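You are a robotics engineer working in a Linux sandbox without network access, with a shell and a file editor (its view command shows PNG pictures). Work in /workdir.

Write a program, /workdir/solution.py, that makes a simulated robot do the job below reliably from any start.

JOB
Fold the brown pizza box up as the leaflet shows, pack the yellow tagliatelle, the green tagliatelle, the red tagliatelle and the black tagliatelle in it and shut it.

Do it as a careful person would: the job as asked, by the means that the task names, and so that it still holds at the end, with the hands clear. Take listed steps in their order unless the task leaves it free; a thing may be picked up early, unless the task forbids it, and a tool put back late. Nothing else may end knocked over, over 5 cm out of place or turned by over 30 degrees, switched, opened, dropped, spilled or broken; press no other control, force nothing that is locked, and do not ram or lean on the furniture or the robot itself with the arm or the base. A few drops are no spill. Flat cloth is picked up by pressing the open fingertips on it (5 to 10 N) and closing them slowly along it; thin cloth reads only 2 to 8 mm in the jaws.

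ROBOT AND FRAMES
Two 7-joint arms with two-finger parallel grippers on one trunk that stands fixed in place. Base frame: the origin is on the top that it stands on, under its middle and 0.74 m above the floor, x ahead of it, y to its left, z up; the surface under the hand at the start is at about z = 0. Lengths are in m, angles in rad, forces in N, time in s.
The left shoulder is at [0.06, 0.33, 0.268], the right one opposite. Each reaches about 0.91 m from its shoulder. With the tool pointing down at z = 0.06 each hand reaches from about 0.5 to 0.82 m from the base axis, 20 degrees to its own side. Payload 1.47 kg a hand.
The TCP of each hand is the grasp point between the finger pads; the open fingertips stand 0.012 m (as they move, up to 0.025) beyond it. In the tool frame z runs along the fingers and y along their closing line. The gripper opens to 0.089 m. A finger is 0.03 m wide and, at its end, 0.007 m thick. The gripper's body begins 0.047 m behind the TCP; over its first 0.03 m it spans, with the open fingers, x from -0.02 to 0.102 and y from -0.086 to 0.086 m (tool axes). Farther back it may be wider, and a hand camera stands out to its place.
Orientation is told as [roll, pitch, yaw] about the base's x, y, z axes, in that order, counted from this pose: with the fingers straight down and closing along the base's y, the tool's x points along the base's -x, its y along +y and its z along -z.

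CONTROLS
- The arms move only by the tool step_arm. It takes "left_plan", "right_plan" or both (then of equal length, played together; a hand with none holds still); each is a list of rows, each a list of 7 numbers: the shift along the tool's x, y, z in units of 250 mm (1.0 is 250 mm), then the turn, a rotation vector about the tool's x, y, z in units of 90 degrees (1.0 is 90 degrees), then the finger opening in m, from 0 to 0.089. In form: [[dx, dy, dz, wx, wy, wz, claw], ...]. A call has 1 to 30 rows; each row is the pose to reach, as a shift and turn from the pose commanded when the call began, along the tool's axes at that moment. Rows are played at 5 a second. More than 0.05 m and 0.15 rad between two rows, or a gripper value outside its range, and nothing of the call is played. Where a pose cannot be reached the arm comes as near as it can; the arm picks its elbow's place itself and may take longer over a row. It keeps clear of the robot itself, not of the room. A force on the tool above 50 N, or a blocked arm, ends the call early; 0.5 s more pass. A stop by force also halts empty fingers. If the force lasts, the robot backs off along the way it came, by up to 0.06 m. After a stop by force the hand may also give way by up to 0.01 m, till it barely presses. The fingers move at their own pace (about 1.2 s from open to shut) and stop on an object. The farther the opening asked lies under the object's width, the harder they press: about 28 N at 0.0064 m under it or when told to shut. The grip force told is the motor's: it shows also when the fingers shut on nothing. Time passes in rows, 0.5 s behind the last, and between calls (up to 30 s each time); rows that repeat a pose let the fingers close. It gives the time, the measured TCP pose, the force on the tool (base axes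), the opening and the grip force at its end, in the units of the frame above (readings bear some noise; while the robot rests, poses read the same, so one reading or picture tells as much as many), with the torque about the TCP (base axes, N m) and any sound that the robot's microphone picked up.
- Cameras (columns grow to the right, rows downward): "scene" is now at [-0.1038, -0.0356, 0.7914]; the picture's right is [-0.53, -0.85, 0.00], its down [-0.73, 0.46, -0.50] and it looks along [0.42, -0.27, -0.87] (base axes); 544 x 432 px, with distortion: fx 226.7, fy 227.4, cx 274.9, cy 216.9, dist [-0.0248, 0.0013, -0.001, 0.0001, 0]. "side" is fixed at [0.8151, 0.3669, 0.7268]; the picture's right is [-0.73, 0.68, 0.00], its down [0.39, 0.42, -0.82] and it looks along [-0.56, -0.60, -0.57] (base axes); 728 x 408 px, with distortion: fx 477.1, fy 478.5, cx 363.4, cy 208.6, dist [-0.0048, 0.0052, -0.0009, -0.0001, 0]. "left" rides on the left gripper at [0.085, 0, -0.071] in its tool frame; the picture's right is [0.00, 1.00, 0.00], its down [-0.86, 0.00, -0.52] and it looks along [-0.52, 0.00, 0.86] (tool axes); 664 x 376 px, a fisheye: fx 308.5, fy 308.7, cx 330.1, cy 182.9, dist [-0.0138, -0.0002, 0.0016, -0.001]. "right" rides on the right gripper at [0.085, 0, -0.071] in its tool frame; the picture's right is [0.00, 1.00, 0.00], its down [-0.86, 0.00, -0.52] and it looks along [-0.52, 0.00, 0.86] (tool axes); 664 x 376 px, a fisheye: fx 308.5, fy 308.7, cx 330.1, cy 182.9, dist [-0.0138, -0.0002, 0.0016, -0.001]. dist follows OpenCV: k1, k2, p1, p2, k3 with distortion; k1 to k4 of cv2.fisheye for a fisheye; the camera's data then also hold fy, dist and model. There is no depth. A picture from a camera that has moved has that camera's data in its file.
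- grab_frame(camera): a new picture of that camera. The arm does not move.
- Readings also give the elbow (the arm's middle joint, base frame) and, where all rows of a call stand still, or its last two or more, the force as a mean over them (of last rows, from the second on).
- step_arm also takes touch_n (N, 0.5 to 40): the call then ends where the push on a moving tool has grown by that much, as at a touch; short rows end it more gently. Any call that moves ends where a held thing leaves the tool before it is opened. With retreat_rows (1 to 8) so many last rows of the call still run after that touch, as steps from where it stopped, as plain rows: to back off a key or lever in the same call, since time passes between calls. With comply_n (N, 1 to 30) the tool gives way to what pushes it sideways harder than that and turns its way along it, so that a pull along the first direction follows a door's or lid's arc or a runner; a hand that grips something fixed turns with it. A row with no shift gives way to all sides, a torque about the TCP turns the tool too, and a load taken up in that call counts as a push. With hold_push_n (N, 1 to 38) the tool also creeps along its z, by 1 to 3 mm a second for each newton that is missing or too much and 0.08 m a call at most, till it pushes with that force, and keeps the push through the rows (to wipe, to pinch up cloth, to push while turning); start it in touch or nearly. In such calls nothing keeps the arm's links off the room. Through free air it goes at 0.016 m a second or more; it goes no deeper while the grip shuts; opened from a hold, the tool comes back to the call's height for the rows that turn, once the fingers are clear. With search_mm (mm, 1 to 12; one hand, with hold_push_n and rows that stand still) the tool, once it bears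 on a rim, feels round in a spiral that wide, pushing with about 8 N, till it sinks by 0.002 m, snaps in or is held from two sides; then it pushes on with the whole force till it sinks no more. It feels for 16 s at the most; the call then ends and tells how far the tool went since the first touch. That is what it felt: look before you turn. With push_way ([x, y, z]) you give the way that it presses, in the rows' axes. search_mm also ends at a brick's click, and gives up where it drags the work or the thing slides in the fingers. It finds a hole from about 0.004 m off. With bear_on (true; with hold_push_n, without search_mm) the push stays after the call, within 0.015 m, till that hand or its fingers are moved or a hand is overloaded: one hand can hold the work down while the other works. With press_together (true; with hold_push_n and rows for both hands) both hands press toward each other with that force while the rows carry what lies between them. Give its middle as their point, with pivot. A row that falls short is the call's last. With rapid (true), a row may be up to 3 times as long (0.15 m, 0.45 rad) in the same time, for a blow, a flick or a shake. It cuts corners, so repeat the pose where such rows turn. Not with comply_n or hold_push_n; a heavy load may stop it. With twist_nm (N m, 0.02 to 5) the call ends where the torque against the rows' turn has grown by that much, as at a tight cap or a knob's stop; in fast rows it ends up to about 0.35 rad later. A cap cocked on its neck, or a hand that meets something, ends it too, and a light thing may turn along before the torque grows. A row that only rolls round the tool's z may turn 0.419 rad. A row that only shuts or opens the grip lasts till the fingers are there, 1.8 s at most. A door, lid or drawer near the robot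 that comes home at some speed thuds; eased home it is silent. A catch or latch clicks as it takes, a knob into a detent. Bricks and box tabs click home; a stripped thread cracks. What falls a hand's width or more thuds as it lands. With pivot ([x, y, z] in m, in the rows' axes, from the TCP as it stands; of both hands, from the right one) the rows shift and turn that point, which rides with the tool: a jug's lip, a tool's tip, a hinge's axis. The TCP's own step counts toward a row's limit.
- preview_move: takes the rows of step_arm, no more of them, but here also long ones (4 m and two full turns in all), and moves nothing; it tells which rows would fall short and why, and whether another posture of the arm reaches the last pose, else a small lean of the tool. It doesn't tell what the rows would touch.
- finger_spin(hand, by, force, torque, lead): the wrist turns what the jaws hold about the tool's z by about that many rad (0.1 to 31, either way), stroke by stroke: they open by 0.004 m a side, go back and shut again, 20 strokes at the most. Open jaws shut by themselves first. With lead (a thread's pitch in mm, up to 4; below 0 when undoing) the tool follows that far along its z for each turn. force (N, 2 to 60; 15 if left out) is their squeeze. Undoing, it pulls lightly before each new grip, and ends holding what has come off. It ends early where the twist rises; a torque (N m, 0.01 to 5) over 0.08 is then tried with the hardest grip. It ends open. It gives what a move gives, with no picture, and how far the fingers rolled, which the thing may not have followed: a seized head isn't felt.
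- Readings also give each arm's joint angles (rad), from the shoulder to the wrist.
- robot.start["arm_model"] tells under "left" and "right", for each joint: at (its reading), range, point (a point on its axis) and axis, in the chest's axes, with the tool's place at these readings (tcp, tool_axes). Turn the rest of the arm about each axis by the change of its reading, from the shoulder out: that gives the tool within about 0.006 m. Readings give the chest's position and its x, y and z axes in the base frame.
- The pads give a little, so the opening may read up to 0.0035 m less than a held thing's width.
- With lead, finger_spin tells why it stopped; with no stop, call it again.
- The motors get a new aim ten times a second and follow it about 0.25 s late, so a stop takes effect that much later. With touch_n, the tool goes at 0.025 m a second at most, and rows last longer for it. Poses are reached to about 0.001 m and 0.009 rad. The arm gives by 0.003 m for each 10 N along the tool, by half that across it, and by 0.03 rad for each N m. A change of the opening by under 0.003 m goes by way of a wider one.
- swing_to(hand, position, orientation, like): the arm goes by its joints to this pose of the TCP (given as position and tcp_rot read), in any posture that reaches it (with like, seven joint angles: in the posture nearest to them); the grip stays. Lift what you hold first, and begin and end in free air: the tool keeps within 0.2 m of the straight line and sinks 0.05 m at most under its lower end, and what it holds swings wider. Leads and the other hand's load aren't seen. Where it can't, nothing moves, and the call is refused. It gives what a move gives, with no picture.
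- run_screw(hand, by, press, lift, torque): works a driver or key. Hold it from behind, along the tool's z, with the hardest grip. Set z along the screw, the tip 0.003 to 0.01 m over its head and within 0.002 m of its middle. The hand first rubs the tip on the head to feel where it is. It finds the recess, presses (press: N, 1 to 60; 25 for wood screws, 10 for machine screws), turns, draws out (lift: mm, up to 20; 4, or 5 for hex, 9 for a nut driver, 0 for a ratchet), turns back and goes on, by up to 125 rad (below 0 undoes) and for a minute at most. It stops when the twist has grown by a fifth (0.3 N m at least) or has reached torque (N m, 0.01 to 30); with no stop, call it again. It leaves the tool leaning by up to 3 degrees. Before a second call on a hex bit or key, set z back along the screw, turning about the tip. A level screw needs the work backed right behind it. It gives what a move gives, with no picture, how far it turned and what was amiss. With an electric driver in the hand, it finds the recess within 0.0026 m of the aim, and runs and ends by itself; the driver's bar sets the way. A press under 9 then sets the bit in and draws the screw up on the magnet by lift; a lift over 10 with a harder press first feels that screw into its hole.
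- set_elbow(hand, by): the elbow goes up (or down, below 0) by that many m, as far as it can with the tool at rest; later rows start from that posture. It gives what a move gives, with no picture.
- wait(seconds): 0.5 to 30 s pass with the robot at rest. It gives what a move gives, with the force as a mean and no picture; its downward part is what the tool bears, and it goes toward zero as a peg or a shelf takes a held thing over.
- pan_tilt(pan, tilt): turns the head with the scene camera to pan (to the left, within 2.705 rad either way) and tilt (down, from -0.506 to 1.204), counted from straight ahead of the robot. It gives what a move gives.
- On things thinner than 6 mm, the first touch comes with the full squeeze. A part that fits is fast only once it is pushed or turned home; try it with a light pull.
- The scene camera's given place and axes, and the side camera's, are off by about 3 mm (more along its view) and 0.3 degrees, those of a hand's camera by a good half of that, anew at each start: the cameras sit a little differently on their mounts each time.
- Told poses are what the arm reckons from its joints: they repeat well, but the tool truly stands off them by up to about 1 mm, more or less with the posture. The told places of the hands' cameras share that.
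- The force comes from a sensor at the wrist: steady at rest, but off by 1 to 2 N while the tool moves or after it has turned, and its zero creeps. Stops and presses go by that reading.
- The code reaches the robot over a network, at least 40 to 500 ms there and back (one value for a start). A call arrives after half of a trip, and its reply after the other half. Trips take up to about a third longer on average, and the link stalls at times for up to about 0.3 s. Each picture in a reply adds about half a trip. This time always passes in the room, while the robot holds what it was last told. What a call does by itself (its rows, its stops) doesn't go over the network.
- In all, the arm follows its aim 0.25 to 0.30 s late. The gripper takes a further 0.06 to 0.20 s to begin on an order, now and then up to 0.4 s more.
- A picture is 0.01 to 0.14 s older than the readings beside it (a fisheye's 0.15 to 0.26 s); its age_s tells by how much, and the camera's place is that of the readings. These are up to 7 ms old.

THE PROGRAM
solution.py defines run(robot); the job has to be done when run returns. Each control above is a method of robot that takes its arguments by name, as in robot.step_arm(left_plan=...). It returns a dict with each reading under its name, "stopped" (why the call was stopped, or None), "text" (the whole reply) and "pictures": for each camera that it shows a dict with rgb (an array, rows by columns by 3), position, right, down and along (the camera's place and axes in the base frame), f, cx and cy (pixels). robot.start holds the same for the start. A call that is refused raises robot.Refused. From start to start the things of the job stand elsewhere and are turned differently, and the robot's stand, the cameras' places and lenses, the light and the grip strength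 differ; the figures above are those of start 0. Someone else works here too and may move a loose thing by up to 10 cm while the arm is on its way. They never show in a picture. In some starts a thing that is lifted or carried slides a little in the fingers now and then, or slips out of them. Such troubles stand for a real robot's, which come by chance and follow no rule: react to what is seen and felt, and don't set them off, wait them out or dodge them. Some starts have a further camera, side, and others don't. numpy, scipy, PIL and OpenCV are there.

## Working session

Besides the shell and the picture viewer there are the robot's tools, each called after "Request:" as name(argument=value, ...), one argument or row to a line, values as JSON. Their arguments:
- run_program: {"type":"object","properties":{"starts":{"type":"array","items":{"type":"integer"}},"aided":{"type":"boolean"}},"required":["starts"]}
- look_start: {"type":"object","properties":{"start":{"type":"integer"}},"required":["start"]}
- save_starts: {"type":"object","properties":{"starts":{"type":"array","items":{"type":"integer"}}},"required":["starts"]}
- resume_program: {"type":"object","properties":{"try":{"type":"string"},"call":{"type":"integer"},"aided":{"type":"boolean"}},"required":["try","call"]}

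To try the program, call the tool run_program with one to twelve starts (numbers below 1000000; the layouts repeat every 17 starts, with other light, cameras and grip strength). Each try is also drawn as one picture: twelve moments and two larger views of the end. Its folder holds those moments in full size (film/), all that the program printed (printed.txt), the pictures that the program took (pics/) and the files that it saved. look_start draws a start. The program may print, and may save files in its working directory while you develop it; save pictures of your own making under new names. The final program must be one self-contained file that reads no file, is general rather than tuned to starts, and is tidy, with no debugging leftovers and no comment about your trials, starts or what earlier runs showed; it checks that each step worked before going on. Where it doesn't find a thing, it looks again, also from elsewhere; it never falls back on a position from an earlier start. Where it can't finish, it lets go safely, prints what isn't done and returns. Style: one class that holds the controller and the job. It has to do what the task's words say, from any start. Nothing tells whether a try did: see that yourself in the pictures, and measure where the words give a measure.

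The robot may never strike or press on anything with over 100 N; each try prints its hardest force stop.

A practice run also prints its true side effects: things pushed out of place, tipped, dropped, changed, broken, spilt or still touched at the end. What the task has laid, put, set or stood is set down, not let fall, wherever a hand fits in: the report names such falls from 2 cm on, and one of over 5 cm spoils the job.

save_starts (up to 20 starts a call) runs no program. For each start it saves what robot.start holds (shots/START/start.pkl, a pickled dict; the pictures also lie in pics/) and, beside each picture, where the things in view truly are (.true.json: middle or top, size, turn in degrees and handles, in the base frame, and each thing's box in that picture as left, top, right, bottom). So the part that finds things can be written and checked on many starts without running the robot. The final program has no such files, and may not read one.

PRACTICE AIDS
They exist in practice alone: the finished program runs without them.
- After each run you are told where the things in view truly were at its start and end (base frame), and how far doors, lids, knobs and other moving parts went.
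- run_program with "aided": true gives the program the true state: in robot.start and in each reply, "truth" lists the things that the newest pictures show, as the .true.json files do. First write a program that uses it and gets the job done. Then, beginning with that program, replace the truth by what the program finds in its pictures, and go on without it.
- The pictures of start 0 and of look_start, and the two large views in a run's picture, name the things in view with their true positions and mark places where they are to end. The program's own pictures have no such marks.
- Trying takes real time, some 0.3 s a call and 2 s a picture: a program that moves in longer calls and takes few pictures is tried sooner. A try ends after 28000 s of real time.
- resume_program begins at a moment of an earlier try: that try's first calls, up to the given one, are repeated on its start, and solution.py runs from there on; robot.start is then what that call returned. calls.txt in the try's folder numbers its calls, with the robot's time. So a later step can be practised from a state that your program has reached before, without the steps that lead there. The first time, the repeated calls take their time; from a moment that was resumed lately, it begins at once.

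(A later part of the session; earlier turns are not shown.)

```bash
cd /workdir && sed -n 1,250p src/e_act.py
```

```text
    # ---- holding the box down ----

    def hold_strokes(self, points, away_from, folds, height=CARD, leans=(0.0, 0.3), sides=(0.0,)):
        """Ways to press the shut fingertips on one of the points."""
        touches = []
        for point in points:
            point = np.array([*point, height])
            away = unit((point - away_from) * [1, 1, 0])
            for lean, side, yaw in itertools.product(leans, sides, np.arange(6) * np.pi / 3):
                rot = turn(np.cross(Z, away), lean) @ turn(away, side) @ upright(turn(Z, yaw) @ away)
                touches.append(tip_pose(point + Z * (np.abs(rot[2, :2]) @ [0.013, 0.006]), rot, 0.0))
        balls = hand_balls(*(np.array(column) for column in zip(*touches)))
        clear = box_gap(HOME, folds, balls[:, 2:], HAND_RADII[2:]) > 0.003
        return [[raised(touch, 0.085), touch] for touch, good in zip(touches, clear) if good]

    def press(self, hand, hold, push):
        """Presses on the box with the given push (box frame)."""
        touch, wanted = placed(self.place, hold[1]), -turn(Z, self.place[2]) @ push
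        self.move(hand, [raised(touch, 0.008)])
        landing = self.tip(hand)
        self.move(hand, [raised(touch, push[2] / 7000)], step=0.007)
        for _ in range(5):
            error = self.force(hand) - wanted
            if np.linalg.norm(error) < max(0.13 * np.linalg.norm(wanted), 3):
                break
            self.shift(hand, np.clip(error / 3000, -0.005, 0.005))
        self.trace("press", hand, self.force(hand), 1000 * (self.tip(hand) - landing))
        if self.force(hand)[2] < wanted[2] / 2:
            raise Hitch("the holding hand found nothing to press on")
        slip = (self.tip(hand) - landing) * [1, 1, 0]
        self.place = self.place + slip * max(0, 1 - 0.001 / max(np.linalg.norm(slip), 1e-6))

    def ease(self, hand):
        """Takes back the push of a holding hand, without rubbing it over the card."""
        rest = self.pose(hand)
        self.move(hand, [raised((rest[0], *self.aim[hand][1:]), -0.002)])

    def let_go(self, hand):
        self.ease(hand)
        self.move(hand, [raised(self.aim[hand], 0.006), raised(self.aim[hand], 0.088)])

    # ---- the steps' tasks ----

    def task(self, name, folds):
        """The choices for one step, on a box that is folded as given."""
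        kind = {"inner wall": self.roll_task, "back wall": self.lift_task, "lid": self.shut_task}
        strokes, holds, push, *more = kind.get(name, self.ear_task if "ear" in name else self.flap_task)(name, folds)
        passed = {"back wall": 90} if name in ("back wall", "lid") else RESTS[name]
        stages = [{**folds, **{key: share * angle for key, angle in passed.items()}} for share in (0.3, 0.6, 1)]
        sweep = np.vstack([subdivided(outline, 0.05) for stage in stages for outline in outlines(HOME, stage).values()])
        sweep = sweep[sweep[:, 2] > 0.02]
        return Task(strokes, holds, push, sweep[np.unique((sweep / 0.035).round(), axis=0, return_index=True)[1]], *more)

    def do_step(self, name, task, plans):
        """Presses the box down with one hand and does the step with the other; tells whether it came to that."""
        for plan in plans[:4]:
            if self.arrange(plan.goals, {plan.hand: task.strokes[plan.stroke][0][2], OTHER[plan.hand]: 0.0}):
                break
        else:
            raise Hitch("the arms found no way to the box")
        self.trace("STEP", name, round(plan.cost, 2), plan.hand, plan.stroke, task.holds[plan.hold][1][0])
        if not self.stayed(name):
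            return False
        self.press(OTHER[plan.hand], task.holds[plan.hold], task.push)
        self.touched = {"back wall", "lid"} if name == "back wall" else set(RESTS[name])
        self.bent |= self.touched | {ear for ear in PANELS if "ear" in ear and PANELS[ear][0] == name}
        kind = {"inner wall": self.roll_front, "back wall": self.raise_lid, "lid": self.shut_lid}
        kind.get(name, self.fold_ear if "ear" in name else self.fold_flap)(name, plan.hand, plan.stroke, task)
        self.folds.update(RESTS[name])
        return True

    def play(self, hand, poses, **options):
        """Plays poses that are given in the box frame."""
        self.move(hand, [placed(self.place, pose) for pose in poses], **options)

    # ---- sides, wings and the lid's flap ----

    def edge_stroke(self, crease, out, face, path):
        """A hand's poses for a path (outward from a crease, up) of the lower edge of one of its faces."""
        kind, sign, tilt = face
        if kind == "pad":
            rot, gap, offset = turn(np.cross(out, Z), -0.04) @ upright(sign * out), WIDE, [0, sign * WIDE / 2, 0]
        else:
            rot, gap = turn(np.cross(out, Z), 0.015) @ upright(sign * np.cross(Z, out)), 0.0
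            offset = [sign * 0.015, 0, 0]
        rot, corner = turn(out, tilt) @ rot, (0.015 if kind == "pad" else 0.007) * abs(np.sin(tilt))
        return [tip_pose(crease + u * out + (z + corner) * Z - rot @ offset, rot, gap) for u, z in path]

    def push_path(self, name):
        """A flap's length, and the path of a finger's edge that pushes it over once it is a little raised."""
        _, crease, out, outline = PANELS[name]
        length = ((outline - crease) @ out).max()
        path = [(length * np.cos(t) + CARD / 2 * np.sin(t), max(0.003, length * np.sin(t) - 0.017 + 0.004 * t))
                for t in np.radians(np.linspace(25, 80, 5))]
        grip = length - 0.012
        for t in np.radians(np.linspace(92, BENDS[name.split()[-1]][0], 5)):
            path.append((grip * np.cos(t) + CARD / 2 * np.sin(t), CARD / 2 + grip * np.sin(t) - CARD / 2 * np.cos(t)))
        return length, path

    def flap_options(self, name):
        """Where along a flap, and with which face, a hand may push it."""
        _, crease, out, _ = PANELS[name]
        offsets = (-0.03, 0, 0.03) if "wing" in name else (-0.05, -0.025, 0, 0.025, 0.05)
        return [(crease * [1, 1, 0] + offset * np.cross(Z, out), out, face) for offset in offsets
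                for face in itertools.product(("pad", "rim"), (1, -1), FLAP_TILTS)]

    def flap_task(self, name, folds):
        _, crease, out, _ = PANELS[name]
        (length, path), options, along = self.push_path(name), self.flap_options(name), np.cross(Z, out)
        sketch = [(length + 0.008, 0.09), (length + 0.008, 0), path[2], path[5], path[7], path[-1], (path[-1][0], 0.09)]
        if name == "lid flap":
            depths = (0.16,)
        else:
            side, part = name.split(" ", 1)
            depths = (0.14, 0.2) if folds[f"{OTHER[side]} {part}"] < 10 else (0.11, 0.14)
        holds = self.hold_strokes([(crease - depth * out + offset * along)[:2] for depth in depths
                                   for offset in (-0.06, -0.03, 0, 0.03, 0.06)], crease, folds, sides=(0, -0.3, 0.3))
        tips = np.array([p + rot[:, 2] * fingertip(0) for _, (p, rot, _) in holds])
        slant = np.array([abs(rot[:, 2] @ along) for _, (_, rot, _) in holds])
        handicap = [(((tips - point) @ along) / 0.06) ** 2 + slant + 2.5 * abs(face[2]) for point, _, face in options]
        return [self.edge_stroke(*option, sketch) for option in options], holds, 7 * out - HOLD_FORCE * Z, np.array(handicap)

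    def pry(self, hand, option, length, preload=17):
        """Feels for a flat flap's edge, pushes hard against it and carries it up by friction."""
        def follow_edge(points, **options):
            self.play(hand, self.edge_stroke(*option, points), **options)

        way = turn(Z, self.place[2]) @ option[1]
        follow_edge([(length + 0.011, 0.01)])
        follow_edge([(length + 0.011, -0.0012)], step=0.006)
        floor = (self.pose(hand)[0] - self.edge_stroke(*option, [(length, 0)])[0][0])[2]
        low, reach = floor - 0.0008, length - 0.004
        self.trace("floor", round(floor, 4), self.force(hand))
        follow_edge([(length + 0.001, low), (reach, low)], step=0.006)
        for _ in range(4):
            short = preload - self.force(hand) @ way
            if short < 5:
                break
            reach -= min(0.005, short / 2800)
            follow_edge([(reach, low)])
        give = (self.pose(hand)[0] - self.aim[hand][0]) @ way
        shift = reach + give - length
        radius = length - give - max(0, preload - self.force(hand) @ way) / 2800
        self.trace("pry floor %.1f shift %.1f force %.0f" % (floor * 1000, shift * 1000, self.force(hand) @ way))
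        if self.force(hand) @ way < 5:
            raise Hitch("the finger missed the card's edge")
        self.place = self.place + shift * way
        follow_edge([(radius * np.cos(t), floor + CARD / 2 * (1 - np.cos(t)) + radius * np.sin(t))
                     for t in np.radians([3, 8, 15, 24, 34, 45, 55])])

    def fold_flap(self, name, hand, which, _):
        (length, path), (crease, out, face) = self.push_path(name), self.flap_options(name)[which]
        approach = [(length + 0.008, 0.012), (length + 0.004, 0.004)]
        if self.folds[name] < 18:
            self.pry(hand, (crease, out, face), length)
            approach = [(length + 0.006) * np.array([np.cos(t), np.sin(t)]) for t in np.radians([55, 40, 25])] + approach
        self.play(hand, self.edge_stroke(crease, out, face, approach))
        self.play(hand, self.edge_stroke(crease, out, face, path))
        self.wait(DWELL)
        self.peek("bent", hand)
        self.play(hand, self.edge_stroke(crease, out, face, [(path[-1][0] + 0.012, 0.06), (path[-1][0] + 0.02, 0.09)]))
        self.let_go(OTHER[hand])

    # ---- ears ----

    def ear_stroke(self, name, folds, yaw):
        """A shut hand's sweep that turns an ear inward about its upright crease."""
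        side, crease, out, _ = PANELS[name]
        rot, shift = panel_frames(HOME, folds)[side]
        up, inward = rot @ PANELS[side][2], rot @ Z
        foot = rot @ (PANELS[side][1] + crease * Y) + shift + 0.016 * up
        tool = turn(up, yaw) @ np.column_stack([np.cross(out, -up), out, -up])
        poses = []
        for t, clear in [(np.radians(-20), 0.008)] + [(t, 0) for t in np.radians(np.linspace(0, BENDS["ear"][0], 9))]:
            along, normal = out * np.cos(t) + inward * np.sin(t), inward * np.cos(t) - out * np.sin(t)
            corner = tool[:, :2] @ (np.tanh(6 * normal @ tool[:, :2]) * [0.015, 0.011])
            poses.append(tip_pose(foot + 0.038 * along - (CARD / 2 + clear) * normal - corner, tool, 0.0))
        last = poses[-1][0] - 0.012 * normal
        return [(poses[0][0] + 0.07 * up, tool, 0.0), *poses, (last + 0.012 * up, tool, 0.0), (last + 0.07 * up, tool, 0.0)]

    def nudge_stroke(self, name, tool):
        """A shut hand's push that sets the side wall upright next to one of its ears."""
        side, crease, _, _ = PANELS[name]
        out = PANELS[side][2]
        rot = upright(unit(tool[:, 1] * [1, 1, 0]))
        corner = np.abs(out @ rot[:, :2]) @ [0.015, 0.007]
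        wall = PANELS[side][1] * X + 0.6 * crease * Y + (corner + CARD / 2) * out
        return [tip_pose(wall + u * out + z * Z, rot, 0.0)
                for u, z in [(0.024, 0.08), (0.024, 0.038), (-0.001, 0.038), (0.012, 0.042), (0.012, 0.09)]]

    def ear_task(self, name, folds):
        side, crease, _, _ = PANELS[name]
        strokes = [self.ear_stroke(name, folds, yaw) for yaw in np.arange(8) * np.pi / 4]
        if any(folds[ear] > 45 for ear, panel in PANELS.items() if panel[0] == side and ear != name):
            strokes = [stroke + self.nudge_stroke(name, stroke[0][1]) for stroke in strokes]
        points = [(x, y) for x in (-0.055, 0, 0.055) for y in (-0.06, 0, 0.06) if np.hypot(x - crease[0], y - crease[1]) > 0.15]
        return strokes, self.hold_strokes(points, crease, folds, leans=(0, 0.35)), -15 * Z

    def fold_ear(self, name, hand, which, _):
        stroke = self.ear_task(name, self.folds)[0][which]
        self.play(hand, stroke[1:11], step=0.025)
        self.peek("bent", hand)
        self.play(hand, stroke[11:], step=0.025)
        self.let_go(OTHER[hand])

    # ---- the front wall ----

    def roll_stroke(self, sign, tilt, path):
        """A hand's poses for a path of its inner fingertip: outward from the front crease, up, lean, opening (mm)."""
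        poses = []
        for u, z, lean, gap in path:
            rot = turn(X, np.radians(lean)) @ upright(sign * Y) @ turn(Y, tilt)
            corner = 0.015 * np.sign(tilt) * rot[:, 0] * [0, 1, 1]
            poses.append(tip_pose(corner + [0, -0.0965 - u / 1000, z / 1000], rot, gap / 1000, sign))
        return poses

    def straddle(self, front, top, inner, low):
        """Where the fingertips stand that hold the front's three creases at these angles (see roll_stroke)."""
        ways = [np.array([np.cos(t), np.sin(t)]) for t in np.radians(np.cumsum([front, top, inner]))]
        normals = [np.array([way[1], -way[0]]) for way in ways]
        outer = [0, 1.5] + low * ways[0] + 1.5 * normals[0]
        tip = [0, 1.5] + 53.6 * ways[0] + 6.6 * ways[1] + 35 * ways[2] + 1.5 * normals[2]
        lean = max(np.arctan2(tip[1] - outer[1], outer[0] - tip[0]), 0)
        gap = (outer - tip) @ normals[0] / (normals[0] @ [np.cos(lean), -np.sin(lean)])
        return (*tip, np.degrees(lean), gap)

    def roll_paths(self, sign, tilt):
        """The poses that curl the front over, straddle it, tuck the inner wall in and lean the palm on the wall's top."""
        curl = [(122, 25, 0, 0), (118, 4, 0, 0), (106, 16, 0, 0), (98, 42, 0, 0), (80, 63, 0, 0), (54, 79, 0, 0),
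                (26, 83, 0, 0), (4, 78, 0, 0), (-12, 70, 0, 0)]
        catch = [(-14, 69, 4, 28), (-16, 68, 12, 52), (-19, 66, 26, 54), self.straddle(80, 13, 82, 44)]
        tuck = [self.straddle(*state) for state in [
            (90, 12, 78, 44), (90, 15, 90, 38), (90, 35, 90, 26), (90, 55, 90, 20), (90, 75, 90, 20)]]
        tuck += [(-8, 22, 0, 9), (-3.3, 22, 0, 0)]
        rot = upright(sign * Y)
        lean = [tip_pose([0, -0.0932, z] + rot[:, 0] * x, rot @ turn(Y, max(tilt, np.radians(angle))), 0.012)
                for x, z, angle in [(0.01, 0.028, 20), (0.03, 0.03, 45), (0.03, 0.022, 45)]]
        return [self.roll_stroke(sign, tilt, path) for path in (curl, catch, tuck)] + [lean]

    def roll_task(self, name, folds):
        strokes = []
        for sign, tilt in ROLL_GRIPS:
            curl, catch, tuck, lean = self.roll_paths(sign, tilt)
            start = self.edge_stroke(FRONT_EDGE, -Y, ("pad", -sign, 0), [(FRONT_FLAP + 0.008, z) for z in (0.09, 0)])
            strokes.append([*start, curl[5], catch[2], tuck[-1], lean[0], lean[-1], raised(lean[-1], 0.08)])
        holds = self.hold_strokes([(x, 0.072) for x in (-0.02, 0, 0.02)], FRONT_EDGE, folds, sides=(0, -0.3, 0.3))
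        handicap = np.add.outer([2 * abs(tilt) for _, tilt in ROLL_GRIPS], [abs(touch[1][0, 2]) for _, touch in holds])
        return strokes, holds, -7 * Y - HOLD_FORCE * Z, handicap
```

```bash
cd /workdir && sed -n 251,483p src/e_act.py
```

```text
    def roll_front(self, name, hand, which, _):
        sign, tilt = ROLL_GRIPS[which]
        option, (curl, catch, tuck, lean) = (FRONT_EDGE, -Y, ("pad", -sign, 0)), self.roll_paths(sign, tilt)
        if sum(self.folds[part] for part in RESTS[name]) < 18:
            self.pry(hand, option, FRONT_FLAP)
            around = [(FRONT_FLAP + 0.008) * np.array([np.cos(t), np.sin(t)]) for t in np.radians([55, 40])]
            self.play(hand, self.edge_stroke(*option, around + [(FRONT_FLAP + 0.02, 0.04)]))
            self.play(hand, self.roll_stroke(sign, tilt, [(70, 65, 0, 89), (100, 65, 0, 0), (122, 65, 0, 0)]))
        else:
            self.play(hand, self.roll_stroke(sign, tilt, [(122, 110, 0, 0)]))
        if self.folds["front wall"] > 5 or self.folds["inner wall"] > 60:
            lift = [(122, 25, 0, 0), (100, 3, 0, 0), (55, 3, 0, 0), (42, 14, 0, 0), (25, 30, 0, 0), (8, 38, 0, 0), (90, 45, 0, 0)]
            self.play(hand, self.roll_stroke(sign, tilt, lift), step=0.012)
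            curl = curl[4:]
        for path in (curl, catch):
            self.play(hand, path, step=0.015, turn_step=0.1)
            self.peek("roll", hand)
        self.play(hand, tuck + tuck[-1:] * 2, step=0.005, turn_step=0.04)
        self.peek("roll", hand)
        self.ease(OTHER[hand])
        self.play(hand, lean, step=0.008, turn_step=0.1)
        self.heard = ""
        self.grip(hand, 0.0)
        self.grip(hand, 0.007)
        self.trace("pinch", self.now[hand + "_opening"], self.force(hand))
        for _ in range(10):
            if "click" in self.heard or self.force(hand)[2] > 40:
                break
            self.shift(hand, -0.003 * Z)
        self.peek("click" if "click" in self.heard else "NO CLICK", hand)
        self.shift(hand, 0.01 * Z, step=0.005)
        self.grip(hand, 0.03)
        self.shift(hand, 0.085 * Z)
        self.let_go(OTHER[hand])
        if "click" not in self.heard:
            raise Hitch("the front wall's tabs did not click home")

    # ---- the lid ----

    def lid_turned(self, pose, angle, share):
        """A pose that pinches a part of the lid, once lid and back wall have risen by the angle."""
        p, rot, gap = pose
        crease, pinch = PANELS["back wall"][1], p + rot[:, 2] * 0.012
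        rot = turn(X, angle * share) @ rot
        return crease + turn(X, angle) @ (pinch - crease) - rot[:, 2] * 0.012, rot, gap

    def lift_task(self, name, folds):
        frames, strokes = panel_frames(HOME, {**folds, "back wall": 0}), []
        grips = [(side + " lid wing", offset, share) for side in HANDS for offset in (-0.02, 0.02) for share in (0.4, 0.6)]
        for part, offset, share in [("lid flap", 0.0, 1.0)] + grips:
            (rot, shift), (_, crease, out, _) = frames[part], PANELS[part]
            up, inward = rot @ out, rot @ Z
            for sign in (1, -1):
                tool = np.column_stack([np.cross(sign * inward, -up), sign * inward, -up])
                shut = tip_pose(rot @ (crease + 0.018 * out + offset * Y) + shift, tool, 0.0)
                arc = [self.lid_turned(shut, t, share) for t in np.radians(np.linspace(folds["back wall"], 89, 13))]
                (p0, r0, _), (p1, r1, _) = arc[0], arc[-1]
                strokes.append([(p0 - 0.07 * r0[:, 2], r0, 0.04), (p0, r0, 0.04), *arc, (p1 - 0.05 * r1[:, 2], r1, 0.04)])
        points = [(x, -0.0935) for x in (-0.06, 0, 0.06)]
        return strokes, self.hold_strokes(points, 0.05 * Y, folds, WALL_HEIGHT, (0.0, 0.3, 0.6), (0, -0.35, 0.35)), -15 * Z

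    def raise_lid(self, name, hand, which, _):
        stroke = self.lift_task(name, self.folds)[0][which]
        self.play(hand, stroke[1:2])
        self.grip(hand, 0.0)
        if self.now[hand + "_opening"] < 0.0008:
            raise Hitch("the fingers missed the lid")
        self.play(hand, stroke[3:-1], step=0.025)
        self.wait(DWELL)
        self.peek("lifted", "scene")
        self.grip(hand, 0.04)
        self.play(hand, stroke[-1:])
        self.let_go(OTHER[hand])

    def lid_point(self, rise, along):
        """The point on the lid's outside, so far from its hinge, when it stands by rise (degrees) over the box."""
        return PANELS["back wall"][1] + 0.0532 * Z + turn(X, np.radians(180 - rise)) @ [0, along, -CARD / 2]

    def sweep_stroke(self, yaw, side):
        """A shut hand's sweep that takes the leaning lid from behind and brings it over the box."""
        def touching(point, normal, lean):
            rot = turn(X, -lean) @ turn(Y, side) @ upright(turn(Z, yaw) @ X)
            return tip_pose(point + rot[:, :2] @ (np.tanh(6 * normal @ rot[:, :2]) * [0.015, 0.007]), rot, 0.0)

        stroke = []
        for t in np.radians([20, 20, 32, 45, 60, 75, 88]):
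            corner, slant = PANELS["back wall"][1] + turn(X, t) @ [0, 0.2365, -CARD / 2], max(0.6 * (0.9 - t), 0)
            stroke.append(touching(corner + turn(X, -slant) @ [0, 0.012 * (not stroke), -0.022], Y, slant))
        for rise, along in zip(np.linspace(78, 35, 5), np.linspace(0.155, 0.08, 5)):
            stroke.append(touching(self.lid_point(rise, along), turn(X, np.radians(90 - rise)) @ Y, 0.25 * (78 - rise) / 43))
        return [raised(stroke[0], 0.13), *stroke]

    def tuck_stroke(self, sign, tilt):
        """An open hand's poses, one fingertip on the lid, while the other one tucks the flap in."""
        stroke = []
        for rise, along, lean, gap in [(35, 0.166, 9, WIDE), (26, 0.166, 12, WIDE), (17, 0.167, 14, WIDE),
                                       (17, 0.167, 14, 0.052), (17, 0.15, 14, 0.052), (17, 0.13, 14, 0.052),
                                       (13, 0.131, 17, 0.052), (10.5, 0.134, 19, 0.052), (10, 0.145, 10, 0.07),
                                       (8, 0.16, 5, WIDE), (-1.5, 0.16, 5, WIDE)]:
            rot = turn(X, np.radians(lean)) @ upright(sign * Y) @ turn(Y, tilt)
            stroke.append(tip_pose(self.lid_point(rise, along) + 0.015 * np.sign(tilt) * rot[:, 0], rot, gap, sign))
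        return [raised(stroke[0], 0.04), *stroke]

    def stop_stroke(self, sign, lean):
        """An open hand's poses that stand its fingers behind the back wall."""
        rot = turn(X, -lean) @ upright(sign * X)
        stop = tip_pose([0, 0.0985 + 0.015 * np.cos(lean), 0.032], rot, 0.07)
        back = (stop[0] + 0.025 * Y, rot, 0.07)
        return [raised(back, 0.07), back, stop]

    def shut_task(self, name, folds):
        strokes = [self.sweep_stroke(yaw, side) for yaw in np.arange(8) * np.pi / 4 for side in (-0.5, -0.25, 0, 0.25, 0.5)]
        holds = self.hold_strokes([(0, -0.0935)], 0.05 * Y, {**folds, "back wall": 90, "lid": 55}, WALL_HEIGHT,
                                  (0.15, 0.35, 0.55), (-0.35, 0, 0.35))
        stops = [self.stop_stroke(sign, lean) for sign in (1, -1) for lean in (0.2, 0.45, 0.7)]
        tucks = [self.tuck_stroke(sign, tilt) for sign in (1, -1) for tilt in np.linspace(-0.5, 0.5, 5)]
        return strokes, holds, -12 * Z, 0.0, (stops, tucks)

    def take_turn(self, hand, strokes, shared):
        """Brings a hand to the start of one of the strokes while the other one stays for its first few poses."""
        other = OTHER[hand]
        ways = self.postures(hand, [[placed(self.place, pose) for pose in stroke] for stroke in strokes], 30)
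        if ways:
            still = self.balls(other, self.joints(other), self.aim[other][2])
            gaps = self.pair_gaps(hand, [way.balls[:shared * len(still)] for way in ways], [still])[:, 0]
            costs = np.where(gaps > 0, [way.cost for way in ways] + crowding(gaps), np.inf)
            for k in np.argsort(costs)[:5]:
                stroke = strokes[ways[k].stroke]
                if costs[k] < np.inf and self.arrange({hand: ways[k].posture, other: self.joints(other)}, {hand: stroke[0][2]}):
                    self.trace("turn", hand, round(costs[k], 2), ways[k].stroke, round(gaps[k], 3))
                    return stroke
        raise Hitch(f"the {hand} hand found no way past the other one")

    def shut_lid(self, name, rear, which, task):
        front, (stops, tucks) = OTHER[rear], task.sequels
        self.play(rear, task.strokes[which][1:], step=0.02)
        self.folds.update({"back wall": 90, "lid": 55})
        self.peek("swept", rear)
        self.ease(front)
        self.shift(front, 0.006 * Z)
        self.shift(front, -0.05 * self.aim[front][1][:, 2])
        tuck = self.take_turn(front, tucks, 2)
        self.play(front, tuck[1:3], step=0.02)
        self.shift(rear, turn(Z, self.place[2]) @ [0, 0.08, 0.02])
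        self.play(front, tuck[3:4], step=0.02)
        self.folds["lid"] = 73
        stop = self.take_turn(rear, stops, 3)
        self.play(rear, stop[1:], step=0.02)
        self.peek("stop", rear)
        self.play(front, tuck[4:7], step=0.008)
        self.peek("tucked", front)
        self.play(front, tuck[7:], step=0.008)
        self.peek("home", front)
        self.shift(front, 0.08 * Z)
        self.play(rear, stop[1::-1])

    # ---- the nests ----

    def nest_grasps(self, foot, tilt, gap):
        """Ways down to a nest that stands at the foot point, for a hand that leans by tilt."""
        strokes = []
        for yaw in np.arange(12) * np.pi / 6:
            rot = upright(turn(Z, yaw) @ X) @ turn(Y, tilt)
            p = tip_pose(foot + (0.005 + 0.015 * abs(np.sin(tilt))) * Z + rot[:, 2] * [1, 1, 0] * 0.004, rot, 0.055)[0]
            strokes.append([(p + 0.1 * Z, rot, gap), (p, rot, gap)])
        return strokes

    def put_choices(self, colour, tilt):
        """The strokes that set a nest down on its spot in the box, and the handicap of each."""
        strokes = self.nest_grasps(standing(np.array([*NEST_SPOTS[colour], CARD]), self.place), tilt, NEST_GRIP)
        balls = np.array([hand_balls(*down[:2], 0.066) for _, down in strokes])
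        return strokes, self.tightness(colour, balls, 0.012)

    def tightness(self, colour, balls, allowance=0.0):
        """The cost of each hand's balls being near the box's walls, the other nests or other things on the table."""
        gap = box_gap(self.place, self.folds, balls[:, 2:], HAND_RADII[2:])
        others = [(foot, NEST_RADIUS - allowance) for other, foot in self.nests.items() if other != colour]
        for foot, radius in others + [(point, CELL) for point in self.odds]:
            gap = np.minimum(gap, (np.linalg.norm(balls - foot - 0.014 * Z, axis=-1) - HAND_RADII).min(1) - radius)
        return 80 * np.maximum(0.008 - gap, 0)

    def pick(self, colour):
        """Takes a nest up; gives the hand that holds it and that hand's tilt."""
        plans = []
        for hand, tilt in itertools.product(HANDS, (0, -0.3, 0.3, -0.55, 0.55)):
            strokes = self.nest_grasps(self.nests[colour], tilt, 0.078)
            picks = self.solo_plans(strokes, (hand,), self.tightness(colour, np.array([hand_balls(*down) for _, down in strokes])))[:2]
            puts, handicap = self.put_choices(colour, tilt)
            for put in self.postures(hand, puts, 1, handicap) if picks else ():
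                plans += [(plan.cost + put.cost + 0.5 * abs(tilt), tilt, plan) for plan in picks]
        for cost, tilt, plan in sorted(plans, key=lambda entry: entry[0])[:5]:
            if self.arrange(plan.goals, {plan.hand: 0.078}):
                break
        else:
            raise Hitch("no hand gets at it")
        self.trace("pick", colour, round(cost, 2), plan.hand, tilt)
        hand, planned = plan.hand, self.nests[colour]
        if not self.find_nest(colour, self.views(hand)) or np.linalg.norm(self.nests[colour] - planned) > 0.025:
            raise Hitch("it is not where it was")
        over, down = self.nest_grasps(self.nests[colour], tilt, 0.078)[plan.stroke]
        self.move(hand, [over, raised(down, 0.04)], step=0.03)
        if not self.try_move(hand, [down], step=0.01, touch_n=6):
            if self.pose(hand)[0][2] > down[0][2] + BOARD:
                raise Hitch("a finger came down on something")
            self.shift(hand, 0.005 * Z)
        self.grip(hand, NEST_GRIP)
        self.trace("grasp", self.now[hand + "_opening"], self.now[hand + "_grasp_force"], self.force(hand))
        self.shift(hand, 0.1 * Z, step=0.025)
        return hand, tilt

    def holds_nest(self, hand):
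        return self.now[hand + "_grasp_force"] > 2 and self.now[hand + "_opening"] > NEST_GRIP + 0.001

    def put(self, colour, hand, tilt):
        for _ in range(3):
            strokes, handicap = self.put_choices(colour, tilt)
            plan = next((plan for plan in self.solo_plans(strokes, (hand,), handicap)[:4]
                         if self.holds_nest(hand) and self.arrange(plan.goals, {})), None)
            if not self.holds_nest(hand):
                raise Hitch("it slipped out of the fingers")
            if plan is not None and self.stayed("put"):
                break
        else:
            raise Hitch("the arm found no way to the box")
        over, down = self.put_choices(colour, tilt)[0][plan.stroke]
        self.move(hand, [over, raised(down, 0.03)], step=0.03)
        self.try_move(hand, [raised(down, -0.002)], step=0.01, touch_n=4)
        self.trace("put", round(plan.cost, 2), "over %.1f" % (1000 * (self.pose(hand)[0] - down[0])[2]), self.force(hand), self.now[hand + "_opening"])
        held = self.holds_nest(hand)
        self.grip(hand, 0.064)
        self.shift(hand, 0.1 * Z)
        if not held:
            raise Hitch("it slipped out of the fingers")
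```

```bash
cd /workdir && cat src/b_see.py src/f_see.py
```

```text
def tints(rgb):
    """Each pixel's tint (log of red and of blue over green) and its log brightness."""
    light = np.log(cv2.GaussianBlur(rgb.astype("f4"), (0, 0), 0.8) + 6)
    return light[..., ::2] - light[..., 1:2], light[..., 1]


def table_tint(pictures):
    """The tint that a camera gives the table: there the tints of table, card, paper and floor are all common."""
    tint = np.vstack([tint[light > 3.7] for tint, light in (tints(picture["rgb"]) for picture in pictures)])
    counts = ndimage.gaussian_filter(np.histogram2d(*tint.T, 200, [(-1, 1)] * 2)[0], 2)
    score = sum(weight * np.log(30 + np.roll(counts, np.round(-100 * np.array(TINTS[kind])).astype(int), (0, 1)))
                for kind, weight in (("table", 3), ("card", 1), ("paper", 1), ("floor", 0.5)))
    return np.array(np.unravel_index(score.argmax(), score.shape)) / 100 - 0.995


def project(picture, points):
    """The pixels (column, row) at which a camera shows some points."""
    x, y, z = np.moveaxis((points - picture["position"]) @ np.transpose([picture[k] for k in ("right", "down", "along")]), -1, 0)
    k = picture["dist"]
    if picture["model"] == "fisheye":
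        across = np.hypot(x, y) + 1e-9
        angle = np.minimum(np.arctan2(across, z), 1.6)
        scale = angle * np.polyval([*k[3::-1], 1], angle ** 2) / across
        u, v = x * scale, y * scale
    else:
        x, y = (np.clip(value / np.maximum(z, 1e-6), -2, 2) for value in (x, y))
        square = x * x + y * y
        scale = np.polyval([k[4], k[1], k[0], 1], square) + 2 * (k[2] * y + k[3] * x)
        u, v = x * scale + k[3] * square, y * scale + k[2] * square
    return np.stack([picture["cx"] + picture["f"] * u, picture["cy"] + picture["fy"] * v], -1).astype("f4")


def uncovered(picture, centres, radii):
    """Tells for each pixel that it lies in the camera's image circle and that none of the balls hides it."""
    rows, columns = np.indices(picture["rgb"].shape[:2])
    off_axis = np.hypot(columns - picture["cx"], rows - picture["cy"]) / picture["f"]
    clear = (off_axis < (1.02 if picture["model"] == "fisheye" else 2)).astype(np.uint8)
    for way, radius in zip(centres - picture["position"], radii):
        distance = np.linalg.norm(way)
        if distance > 1.2 * radius and way @ picture["along"] > 0:
            side = unit(np.cross(way, picture["right"])) * radius / np.sqrt(1 - (radius / distance) ** 2)
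            rim = picture["position"] + way + turn(way / distance, np.arange(14) * np.pi / 7) @ side
            cv2.fillPoly(clear, [project(picture, rim).round().astype(np.int32)], 0)
    return clear > 0


def layers(picture, table, clear):
    """How strongly each pixel speaks for each kind of thing, given the table's tint."""
    tint, light = tints(picture["rgb"])
    apart = np.array([np.hypot(*np.moveaxis(tint - np.float32(table + known), -1, 0)) for known in TINTS.values()])
    kinds = apart.argmin(0)
    found = {kind: clear & (kinds == k) for k, kind in enumerate(TINTS)}
    level = np.median(np.r_[light[found["table"] | found["card"]], 4.6])
    found["black"] = (light < level - 0.8) & (found["paper"] | found["floor"])
    for kind in ("paper", "floor"):
        found[kind] &= ~found["black"]
    plain = found["table"] | found["card"] | found["paper"] | found["floor"]
    found["box"] = plain * np.clip((apart[[0, 2, 3]].min(0) - apart[1]) / 0.06, -1, 1)
    slope = np.hypot(*(cv2.Sobel(light, cv2.CV_32F, *way) for way in ((1, 0), (0, 1)))) / 8
    found["rim"] = np.clip(slope / 0.06 - 0.25, 0, 1) * ndimage.binary_erosion(found["card"], iterations=2)
    found["seen"] = clear
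    return {kind: layer.astype("f4") for kind, layer in found.items()}


def table_grid(centre, half, cell):
    """Points on the table around a centre, indexed by x and y."""
    steps = np.arange(-half, half, cell)
    return np.stack(np.meshgrid(centre[0] + steps, centre[1] + steps, 0.0, indexing="ij"), -1)[:, :, 0]


def seen_at(view, points, *kinds):
    """A view's layers where it shows a grid of points."""
    pixels = project(view.picture, points)
    return [cv2.remap(view.layers[kind], pixels, None, cv2.INTER_LINEAR) for kind in kinds]


def lay_out(view, grid, **worth):
    """A sheet on a grid, where each kind of thing that the view shows counts as given."""
    area = sum(value * layer for value, layer in zip(worth.values(), seen_at(view, grid, *worth)))
    return Sheet(view.picture["position"], grid[0, 0, :2], grid[1, 0, 0] - grid[0, 0, 0], view.weight * area)


def shadow(sheet, points):
    """The cells of a sheet behind some points, as its camera sees them."""
    scale = sheet.eye[2] / np.maximum(sheet.eye[2] - points[..., 2:], 0.01)
    return (sheet.eye[:2] + (points[..., :2] - sheet.eye[:2]) * scale - sheet.corner) / sheet.cell


def cover(sheet, solids):
    """Marks the cells of a sheet that lie behind convex solids."""
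    covered = np.zeros(sheet.area.shape, np.uint8)
    for corners in (16 * shadow(sheet, solids)[..., ::-1]).round().astype(np.int32):
        cv2.fillConvexPoly(covered, cv2.convexHull(corners), 1, shift=4)
    return covered


def support(sheets, solids, rims=()):
    """How much speaks for convex solids standing there (square mm), and for cut edges running through some points."""
    total = 0.0
    for sheet in sheets:
        covered = cover(sheet, solids)
        total += cv2.mean(sheet.area, covered)[0] * cv2.countNonZero(covered) * (1000 * sheet.cell) ** 2
        if len(rims):
            total += ndimage.map_coordinates(sheet.rims, shadow(sheet, rims).T, order=1).sum()
    return total


def climb(score, start, steps, rounds):
    """The nearest summit of a score, found by trying each value in turn in ever smaller steps."""
    best, top = np.array(start, float), score(np.array(start, float))
    for scale in 0.5 ** np.arange(rounds):
        for _ in range(3):
            before = top
            for step in scale * steps:
                for sign in (1, -1):
                    origin = top
                    while (value := score(best + sign * step)) > top:
                        best, top = best + sign * step, value
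                    if top > origin:
                        break
            if top == before:
                break
    return best, top


def standing(solids, place):
    return solids @ turn(Z, place[2]).T + place * [1, 1, 0]


def locate(sheets, solids):
    """Searches the whole map for the place at which some solids get the most support; gives it and that support."""
    def score(place):
        return support(sheets, standing(solids, place))

    above, evidence, starts = Sheet(1000 * Z, -40 * CELL, CELL, np.empty((81, 81))), sum(sheet.area for sheet in sheets), []
    for yaw in np.arange(24) * np.pi / 12:
        fit = cv2.filter2D(evidence, -1, cover(above, standing(solids, yaw * Z)).astype("f4"), borderType=cv2.BORDER_CONSTANT)
        starts.append(MAP.reshape(-1, 3)[fit.argmax()] + yaw * Z)
    return max((climb(score, start, np.diag([0.03, 0.03, 0.12]), 5) for start in sorted(starts, key=score)[-6:]),
               key=lambda entry: entry[1])


def carried(shapes, frames):
    """Points that are given on the flat blank for each panel, once the panels stand in their frames."""
    return np.concatenate([points @ frames[name][0].T + frames[name][1] for name, points in shapes.items()])


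def outline_offsets(view, solids, edges):
    """Where a view shows the box's outline: for the edge points on it, the way outward and how far off it lies."""
    eye, (point, along, out, up) = view.picture["position"], np.moveaxis(edges, 1, 0)
    across = unit(np.cross(point - eye, along - point))
    across *= np.sign(dot(across, out - point))[:, None]
    face = np.sign(dot(across, up - point))[:, None] * (up - point)
    sheet = Sheet(eye, point[:, :2].mean(0) - 0.6, 0.0015, np.empty((800, 800)))
    beyond = shadow(sheet, point + face + 0.003 * across)
    chosen = np.flatnonzero(ndimage.map_coordinates(cover(sheet, solids), beyond.T, order=0, cval=1) == 0)
    if not len(chosen):
        return chosen, across[chosen], np.zeros(0), np.zeros(0)
    pixel, steps = np.linalg.norm(point - eye, axis=1)[chosen] / view.picture["f"], np.arange(-18, 19)
    line = (point + face)[chosen, None] + (pixel[:, None] * steps)[..., None] * across[chosen, None]
    windows = np.lib.stride_tricks.sliding_window_view(seen_at(view, line, "box")[0], 9, axis=1)
    fall = windows @ np.array([1, 1, 1, 0.5, 0, -0.5, -1, -1, -1]) / 7
    best = (fall - 0.015 * np.abs(steps[4:-4])).argmax(1)
    rows = np.arange(len(chosen))
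    offset, good = pixel * (steps[4:-4][best] + windows[rows, best].sum(1) / 2), fall[rows, best] > 0.8
    return chosen[good], across[chosen[good]], offset[good], pixel[good]


def leaflet_solids(place):
    """The corners of the leaflet's foot and of its face."""
    wide, deep, high = np.array(LEAFLET) / [2, 2, 1]
    ends = [[(-deep, 0), (deep, 0)], [(-deep, 0), (high * np.tan(LEAFLET_LEAN) - deep, high)]]
    return standing(np.array([[(x, y, z) for x in (-wide, wide) for y, z in sheet] for sheet in ends]), place)


def nest_solid(foot):
    ring = turn(Z, np.arange(16) * np.pi / 8) @ X * NEST_RADIUS
    return np.vstack([ring + 0.003 * Z, ring + (NEST_HEIGHT - 0.003) * Z])[None] + foot


def card_shapes():
    """For each panel: its convex slabs, points on its cut edges, and points all round with their own axes."""
    slabs, rims, edges = {}, {}, {}
    for name, (_, crease, out, outline) in PANELS.items():
        parts = [outline[4:8], outline[:4], outline[8:]] if name == "inner wall" else [outline]
        slabs[name] = np.array([np.vstack([np.resize(part, (7, 3)) + side * CARD / 2 * Z for side in (1, -1)]) for part in parts])
        points = subdivided(outline, 0.006)
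        along = np.roll(points, -1, 0) - points
        points = points + along / 2
        outward = np.cross(along, Z) * np.sign(np.cross(points - outline.mean(0), along)[:, 2].sum())
        edges[name] = np.stack([points, points + along, points + outward, points + CARD / 2 * Z], 1)
        rims[name] = points[((points - crease) @ out > 0.008) & (name.split()[-1] in BENDS)]
    return slabs, rims, edges


SLABS, RIMS, EDGES = card_shapes()

    # ---- seeing ----

    def look_from(self, point, hands=HANDS, height=0.5):
        """Holds a hand's camera straight over a point; lists the hand that got there, if any."""
        yaws = np.arange(12) * np.pi / 6
        rots = turn(Z, yaws) @ TOOL_DOWN @ turn(Y, LENS_TILT)
        strokes = [[(np.array([*point[:2], height]) - rot @ LENS, rot, WIDE)] for rot in rots]
        for plan in self.solo_plans(strokes, hands, np.abs(np.sin(yaws)))[:3]:
            if self.arrange(plan.goals, {plan.hand: WIDE}):
                self.trace("lookout", point, plan.hand, plan.stroke, round(plan.cost, 2))
                return [plan.hand]
        return []

    def shot(self, camera, picture=None):
        """A picture, and the pixels in it that the robot doesn't hide."""
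        picture = picture or self.robot.grab_frame(camera=camera)["pictures"][camera]
        centres = [self.balls(hand, self.joints(hand), self.pose(hand)[2]) for hand in HANDS]
        radii = [self.arms[hand]["radius"] for hand in HANDS]
        for a, b, radius in self.fixed_parts():
            centres.append(np.linspace(a, b, int(np.linalg.norm(np.subtract(b, a)) / radius) + 2))
            radii.append(np.full(len(centres[-1]), radius))
        return camera, picture, uncovered(picture, np.vstack(centres), np.concatenate(radii))

    def view(self, camera, picture, clear):
        return View(camera, picture, layers(picture, self.tints[camera], clear), 1.0 if camera in HANDS else 0.4)

    def views(self, *cameras):
        return [self.view(*self.shot(camera)) for camera in cameras]

    def survey(self):
        """Looks down on the table from several points till everything on it is found."""
        shots = [self.shot(*entry) for entry in self.now["pictures"].items() if entry[0] in CAMERAS]
        self.map_room()
        for hand in HANDS:
            self.shift(hand, max(HEADROOM + 0.05 - self.tip(hand)[2], 0) * Z)
        for count, point in enumerate(LOOKOUTS, 1):
            shots += [self.shot(hand) for hand in self.look_from(point, [("right",), ("left",), HANDS][min(count, 3) - 1])]
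            if count >= 4 and self.find_all(shots):
                self.map_room()
                return
        raise Hitch("the box and the leaflet are not to be seen")

    def find_all(self, shots):
        """Finds the table, the leaflet, the blank, the nests and whatever else lies about."""
        for camera in {shot[0] for shot in shots}:
            self.tints[camera] = table_tint([picture for name, picture, _ in shots if name == camera])
        views = [self.view(*shot) for shot in shots]
        green = sum(lay_out(view, MAP, table=1).area for view in views)
        top = ndimage.binary_opening(green > 0.5 + sum(lay_out(view, MAP, floor=0.5).area for view in views), iterations=3)
        if top.sum() < 1000:
            return False
        parts = ndimage.label(ndimage.binary_dilation(top, iterations=25))[0]
        top &= parts == np.bincount(parts[top]).argmax()
        centre, size, yaw = cv2.minAreaRect(MAP[top][:, :2].astype("f4"))
        yaw = (yaw + 90 * (size[0] > size[1]) + 90) % 180 - 90
        self.table = np.array([*centre, np.radians(yaw), *np.sort(size) / 2 + CELL / 2])
        inside = self.table_margin(MAP) > 0
        sheets = [lay_out(view, MAP, paper=0.6, floor=0.3, table=-1) for view in views]
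        leaflet, paper = locate([sheet._replace(area=np.minimum(sheet.area, inside)) for sheet in sheets], leaflet_solids(HOME))
        sheets = [lay_out(view, MAP, box=1) for view in views]
        open_to = [cover(sheet, leaflet_solids(leaflet)) == 0 for sheet in sheets]
        blank = carried(SLABS, panel_frames(HOME, {}))
        place, card = locate([sheet._replace(area=sheet.area * seen * inside) for sheet, seen in zip(sheets, open_to)], blank)
        self.trace("support", paper, card)
        if min(paper, card) < 30000:
            return False
        other = sum(lay_out(view, MAP, seen=1, table=-1).area * seen for view, seen in zip(views, open_to))
        under = ndimage.binary_dilation(cover(sheets[0], standing(blank, place)))
        loose = ndimage.binary_opening((other > 0.5) & (other > 2 * green) & inside & ~under, np.ones((3, 3)))
        self.leaflet, self.place, self.clutter = leaflet, place, np.maximum(ndimage.distance_transform_edt(~loose) - 0.5, 0) * CELL
        self.fit_box(views)
        for colour in NEST_SPOTS:
            self.find_nest(colour, views)
        loose &= 2 * sum(lay_out(view, MAP, card=1).area for view in views) < other
        for foot in self.nests.values():
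            loose &= np.linalg.norm(MAP - foot, axis=-1) > 0.05
        self.odds = MAP[ndimage.binary_opening(loose, np.ones((3, 3)))]
        return True

    def past_leaflet(self, sheet):
        """Blanks out what the leaflet hides, unless the camera is right beside it."""
        hidden = cover(sheet, leaflet_solids(self.leaflet)) * (sheet.eye[2] > LEAFLET[2])
        return sheet._replace(area=sheet.area * (hidden == 0))

    def seek_nest(self, colour, views):
        """Finds a nest in the views at hand, or else by looking down from one point after another."""
        points = iter([self.nests.get(colour, self.place), self.place, *LOOKOUTS])
        while not self.find_nest(colour, views):
            point = next(points, None)
            if point is None:
                raise Hitch(f"the {colour} tagliatelle is not to be seen")
            views = self.views("scene", *self.look_from(point))

    def look(self, tag, views=()):
        """Brings what is known about the leaflet and the box up to date; gives the views."""
        views = [*views, *self.views("scene", *HANDS)]
        sheets = [lay_out(view, MAP, paper=0.1, table=-1) for view in views if view.picture["position"][2] > LEAFLET[2] + 0.1]
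        before = support(sheets, leaflet_solids(self.leaflet))
        place, top = climb(lambda place: support(sheets, leaflet_solids(place)), self.leaflet, np.diag([0.02, 0.02, 0.08]), 2)
        self.trace("leaflet", round(top - before), place - self.leaflet)
        if top > before + 5000:
            self.log("LEAFLET", place - self.leaflet)
            self.leaflet = place
            self.map_room()
        self.fit_box(views)
        self.touched = set()
        return views

    def inspect(self):
        """Takes a thorough look at the box, from either end."""
        views = []
        for depth in (-0.16, 0.2):
            views += self.views(*self.look_from(standing(depth * Y, self.place), height=0.36))
        self.touched = set(PANELS)
        return self.look("inspect", views[:-1])

    def find_nest(self, colour, views):
        """Finds a nest by its colour, and by the colour around it whether it stands on the table, the board or the box."""
        def evidence(grid):
            return [self.past_leaflet(lay_out(view, grid, seen=-1, **{colour: 2})) for view in views]

        votes = sum(np.maximum(sheet.area, 0.15 * sheet.area) for sheet in evidence(MAP + 0.02 * Z))
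        votes = cv2.GaussianBlur(votes, (0, 0), 1.5) * (self.table_margin(MAP) > 0.01)
        foot = MAP.reshape(-1, 3)[votes.argmax()]
        ring = foot + turn(Z, np.arange(24).reshape(4, 6) * np.pi / 12) @ X * 0.036
        card, table = np.sum([view.weight * np.sum(seen_at(view, ring, "card", "table"), (1, 2)) for view in views], 0)
        on_box = any(cv2.pointPolygonTest(outline[:, :2].astype("f4"), foot[:2], False) > 0
                     for outline in outlines(self.place, self.folds).values() if outline[:, 2].max() < 0.01)
        level = CARD if on_box else BOARD if card > table else 0.0
        sheets = evidence(table_grid(foot, 0.1, 0.001))
        foot, _ = climb(lambda foot: support(sheets, nest_solid(foot)), foot + level * Z, 0.008 * np.eye(3)[:2], 4)
        good = [support([sheet._replace(area=np.maximum(sheet.area, 0))], nest_solid(foot)) for sheet in sheets]
        self.trace("nest", colour, foot, votes.max(), np.round(good))
        if sum(good) < 1000:
            return False
        self.nests[colour] = foot
        return True

    def box_sheets(self, views):
        """What the views tell about the box around its place. The leaflet's drawings and the board look like card."""
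        grid, sheets = table_grid(standing(0.08 * Y, self.place), 0.52, 0.004), []
        corners = np.vstack(list(outlines(self.place, self.folds).values()))
        for view in views:
            area, rims = (cv2.GaussianBlur(layer, (0, 0), 0.8) for layer in seen_at(view, grid, "box", "rim"))
            sheet = Sheet(view.picture["position"], grid[0, 0, :2], 0.004, area)
            leaflet = ndimage.binary_dilation(cover(sheet, leaflet_solids(self.leaflet)), iterations=2)
            hides = leaflet_distance(self.leaflet, np.linspace(sheet.eye, corners, 40)[:-2]).min() < 0
            trust = view.weight * ~(leaflet & (hides | (area > 0))) * ((area < 0) | (sample(self.clutter, grid) > 0.005))
            sheets.append(sheet._replace(area=trust * np.minimum(area, 0.6 * area), rims=RIM_WEIGHT * trust * rims))
        return sheets

    def loose_parts(self):
        """The panels that have been bent and that the front wall or the lid doesn't hold fast."""
        fast = set()
        if self.is_folded("inner wall"):
            fast = {name for name in PANELS if "side" in name or "front" in name} | set(RESTS["inner wall"])
        if self.folds["lid"] > 45:
            fast |= {name for name in PANELS if name not in ("lid", "back wall")}
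        return [name for name in PANELS if name in self.bent - fast]

    def guess_box(self, views):
        """Roughly the place and the folds that best explain the views, as one row of numbers."""
        expected = np.r_[self.place, [self.folds[name] for name in FOLDS]]
        doubt, sheets, loose = np.r_[0.01, 0.01, 0.04, np.full(len(FOLDS), 10.0)], self.box_sheets(views), self.loose_parts()
        rims = {name: points for name, points in RIMS.items() if name in loose or name == "base"}

        def score(values):
            frames = panel_frames(values[:3], dict(zip(FOLDS, values[3:])))
            return (support(sheets, carried(SLABS, frames), carried(rims, frames))
                    - PRIOR * np.log1p(np.abs(values - expected) / doubt).sum())

        axes, moves = np.eye(len(expected)), turn(Z, self.place[2]).T
        moves[2] = 4 * (Z + 0.07 * moves[0])
        moves = moves @ axes[:3]
        best, top = climb(score, expected, 0.024 * moves, 4)
        for guess in FOLD_GUESSES:
            if set(guess) <= self.touched.intersection(loose):
                values = best.copy()
                values[[3 + FOLDS.index(name) for name in guess]] = list(guess.values())
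                best, top = max((best, top), (values, score(values)), key=lambda entry: entry[1])
        return climb(score, best, np.vstack([0.004 * moves, 8 * axes[[3 + FOLDS.index(name) for name in loose]]]), 2)[0]

    def fit_box(self, views):
        """Fits the box to its outline in the views, and learns on the way how the cameras sit on their mounts."""
        values, loose = self.guess_box(views), self.loose_parts()
        count, jumped = len(values), np.linalg.norm((values[:3] - self.place) * [1, 1, 0.3]) > 0.012
        prior = np.r_[values[:3] if jumped else self.place, values[3:], self.mounts]
        doubt = np.r_[0.004, 0.004, 0.02, [6.0 if name in loose else 0.7 for name in FOLDS]]
        stiffness = linalg.block_diag(np.diag(doubt ** -2), np.linalg.inv(self.mount_doubt))
        values = np.r_[values, self.mounts]

        def edges_at(values):
            return carried(EDGES, panel_frames(values[:3], dict(zip(FOLDS, values[3:]))))

        for tolerance in (0.005, 0.003, 0.002, 0.0012, 0.0012):
            edges, nudges = edges_at(values), 0.01 * np.diag(doubt)
            solids = carried(SLABS, panel_frames(values[:3], dict(zip(FOLDS, values[3:]))))
            motion = np.stack([(edges_at(values[:count] + nudge) - edges)[:, 0] / nudge.sum() for nudge in nudges], -1)
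            normal, pull = stiffness.copy(), stiffness @ (prior - values)
            for view in views:
                mount = count + 6 * CAMERAS.index(view.camera) + np.arange(6)
                axes = np.array([view.picture[key] for key in ("right", "down", "along")])
                eye, spin = view.picture["position"] + values[mount[:3]] @ axes, values[mount[3:]] @ axes
                turned = dict(zip(("right", "down", "along"), axes + np.cross(spin, axes)), position=eye)
                chosen, across, offset, pixel = outline_offsets(view._replace(picture={**view.picture, **turned}), solids, edges)
                rows = np.zeros((len(chosen), len(values)))
                rows[:, :count] = np.einsum("nk,nkp->np", across, motion[chosen])
                rows[:, mount] = -np.hstack([across @ axes.T, np.cross(edges[chosen, 0] - eye, across) @ axes.T])
                weight = 1 / (EDGE_NOISE ** 2 + (3 * pixel) ** 2) / (1 + (offset / (tolerance + pixel)) ** 2) ** 2
                normal += rows.T @ (rows * weight[:, None])
                pull += rows.T @ (offset * weight)
            values = values + np.linalg.solve(normal, pull)
        covariance = np.linalg.inv(normal)
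        self.place, self.mounts = values[:3], values[count:]
        self.mount_doubt = covariance[count:, count:] + (MOUNT_DRIFT * np.diag(MOUNT_DOUBT)) ** 2
        self.folds.update(zip(FOLDS, values[3:count]))
        return np.sqrt(np.diag(covariance)[:3])
```

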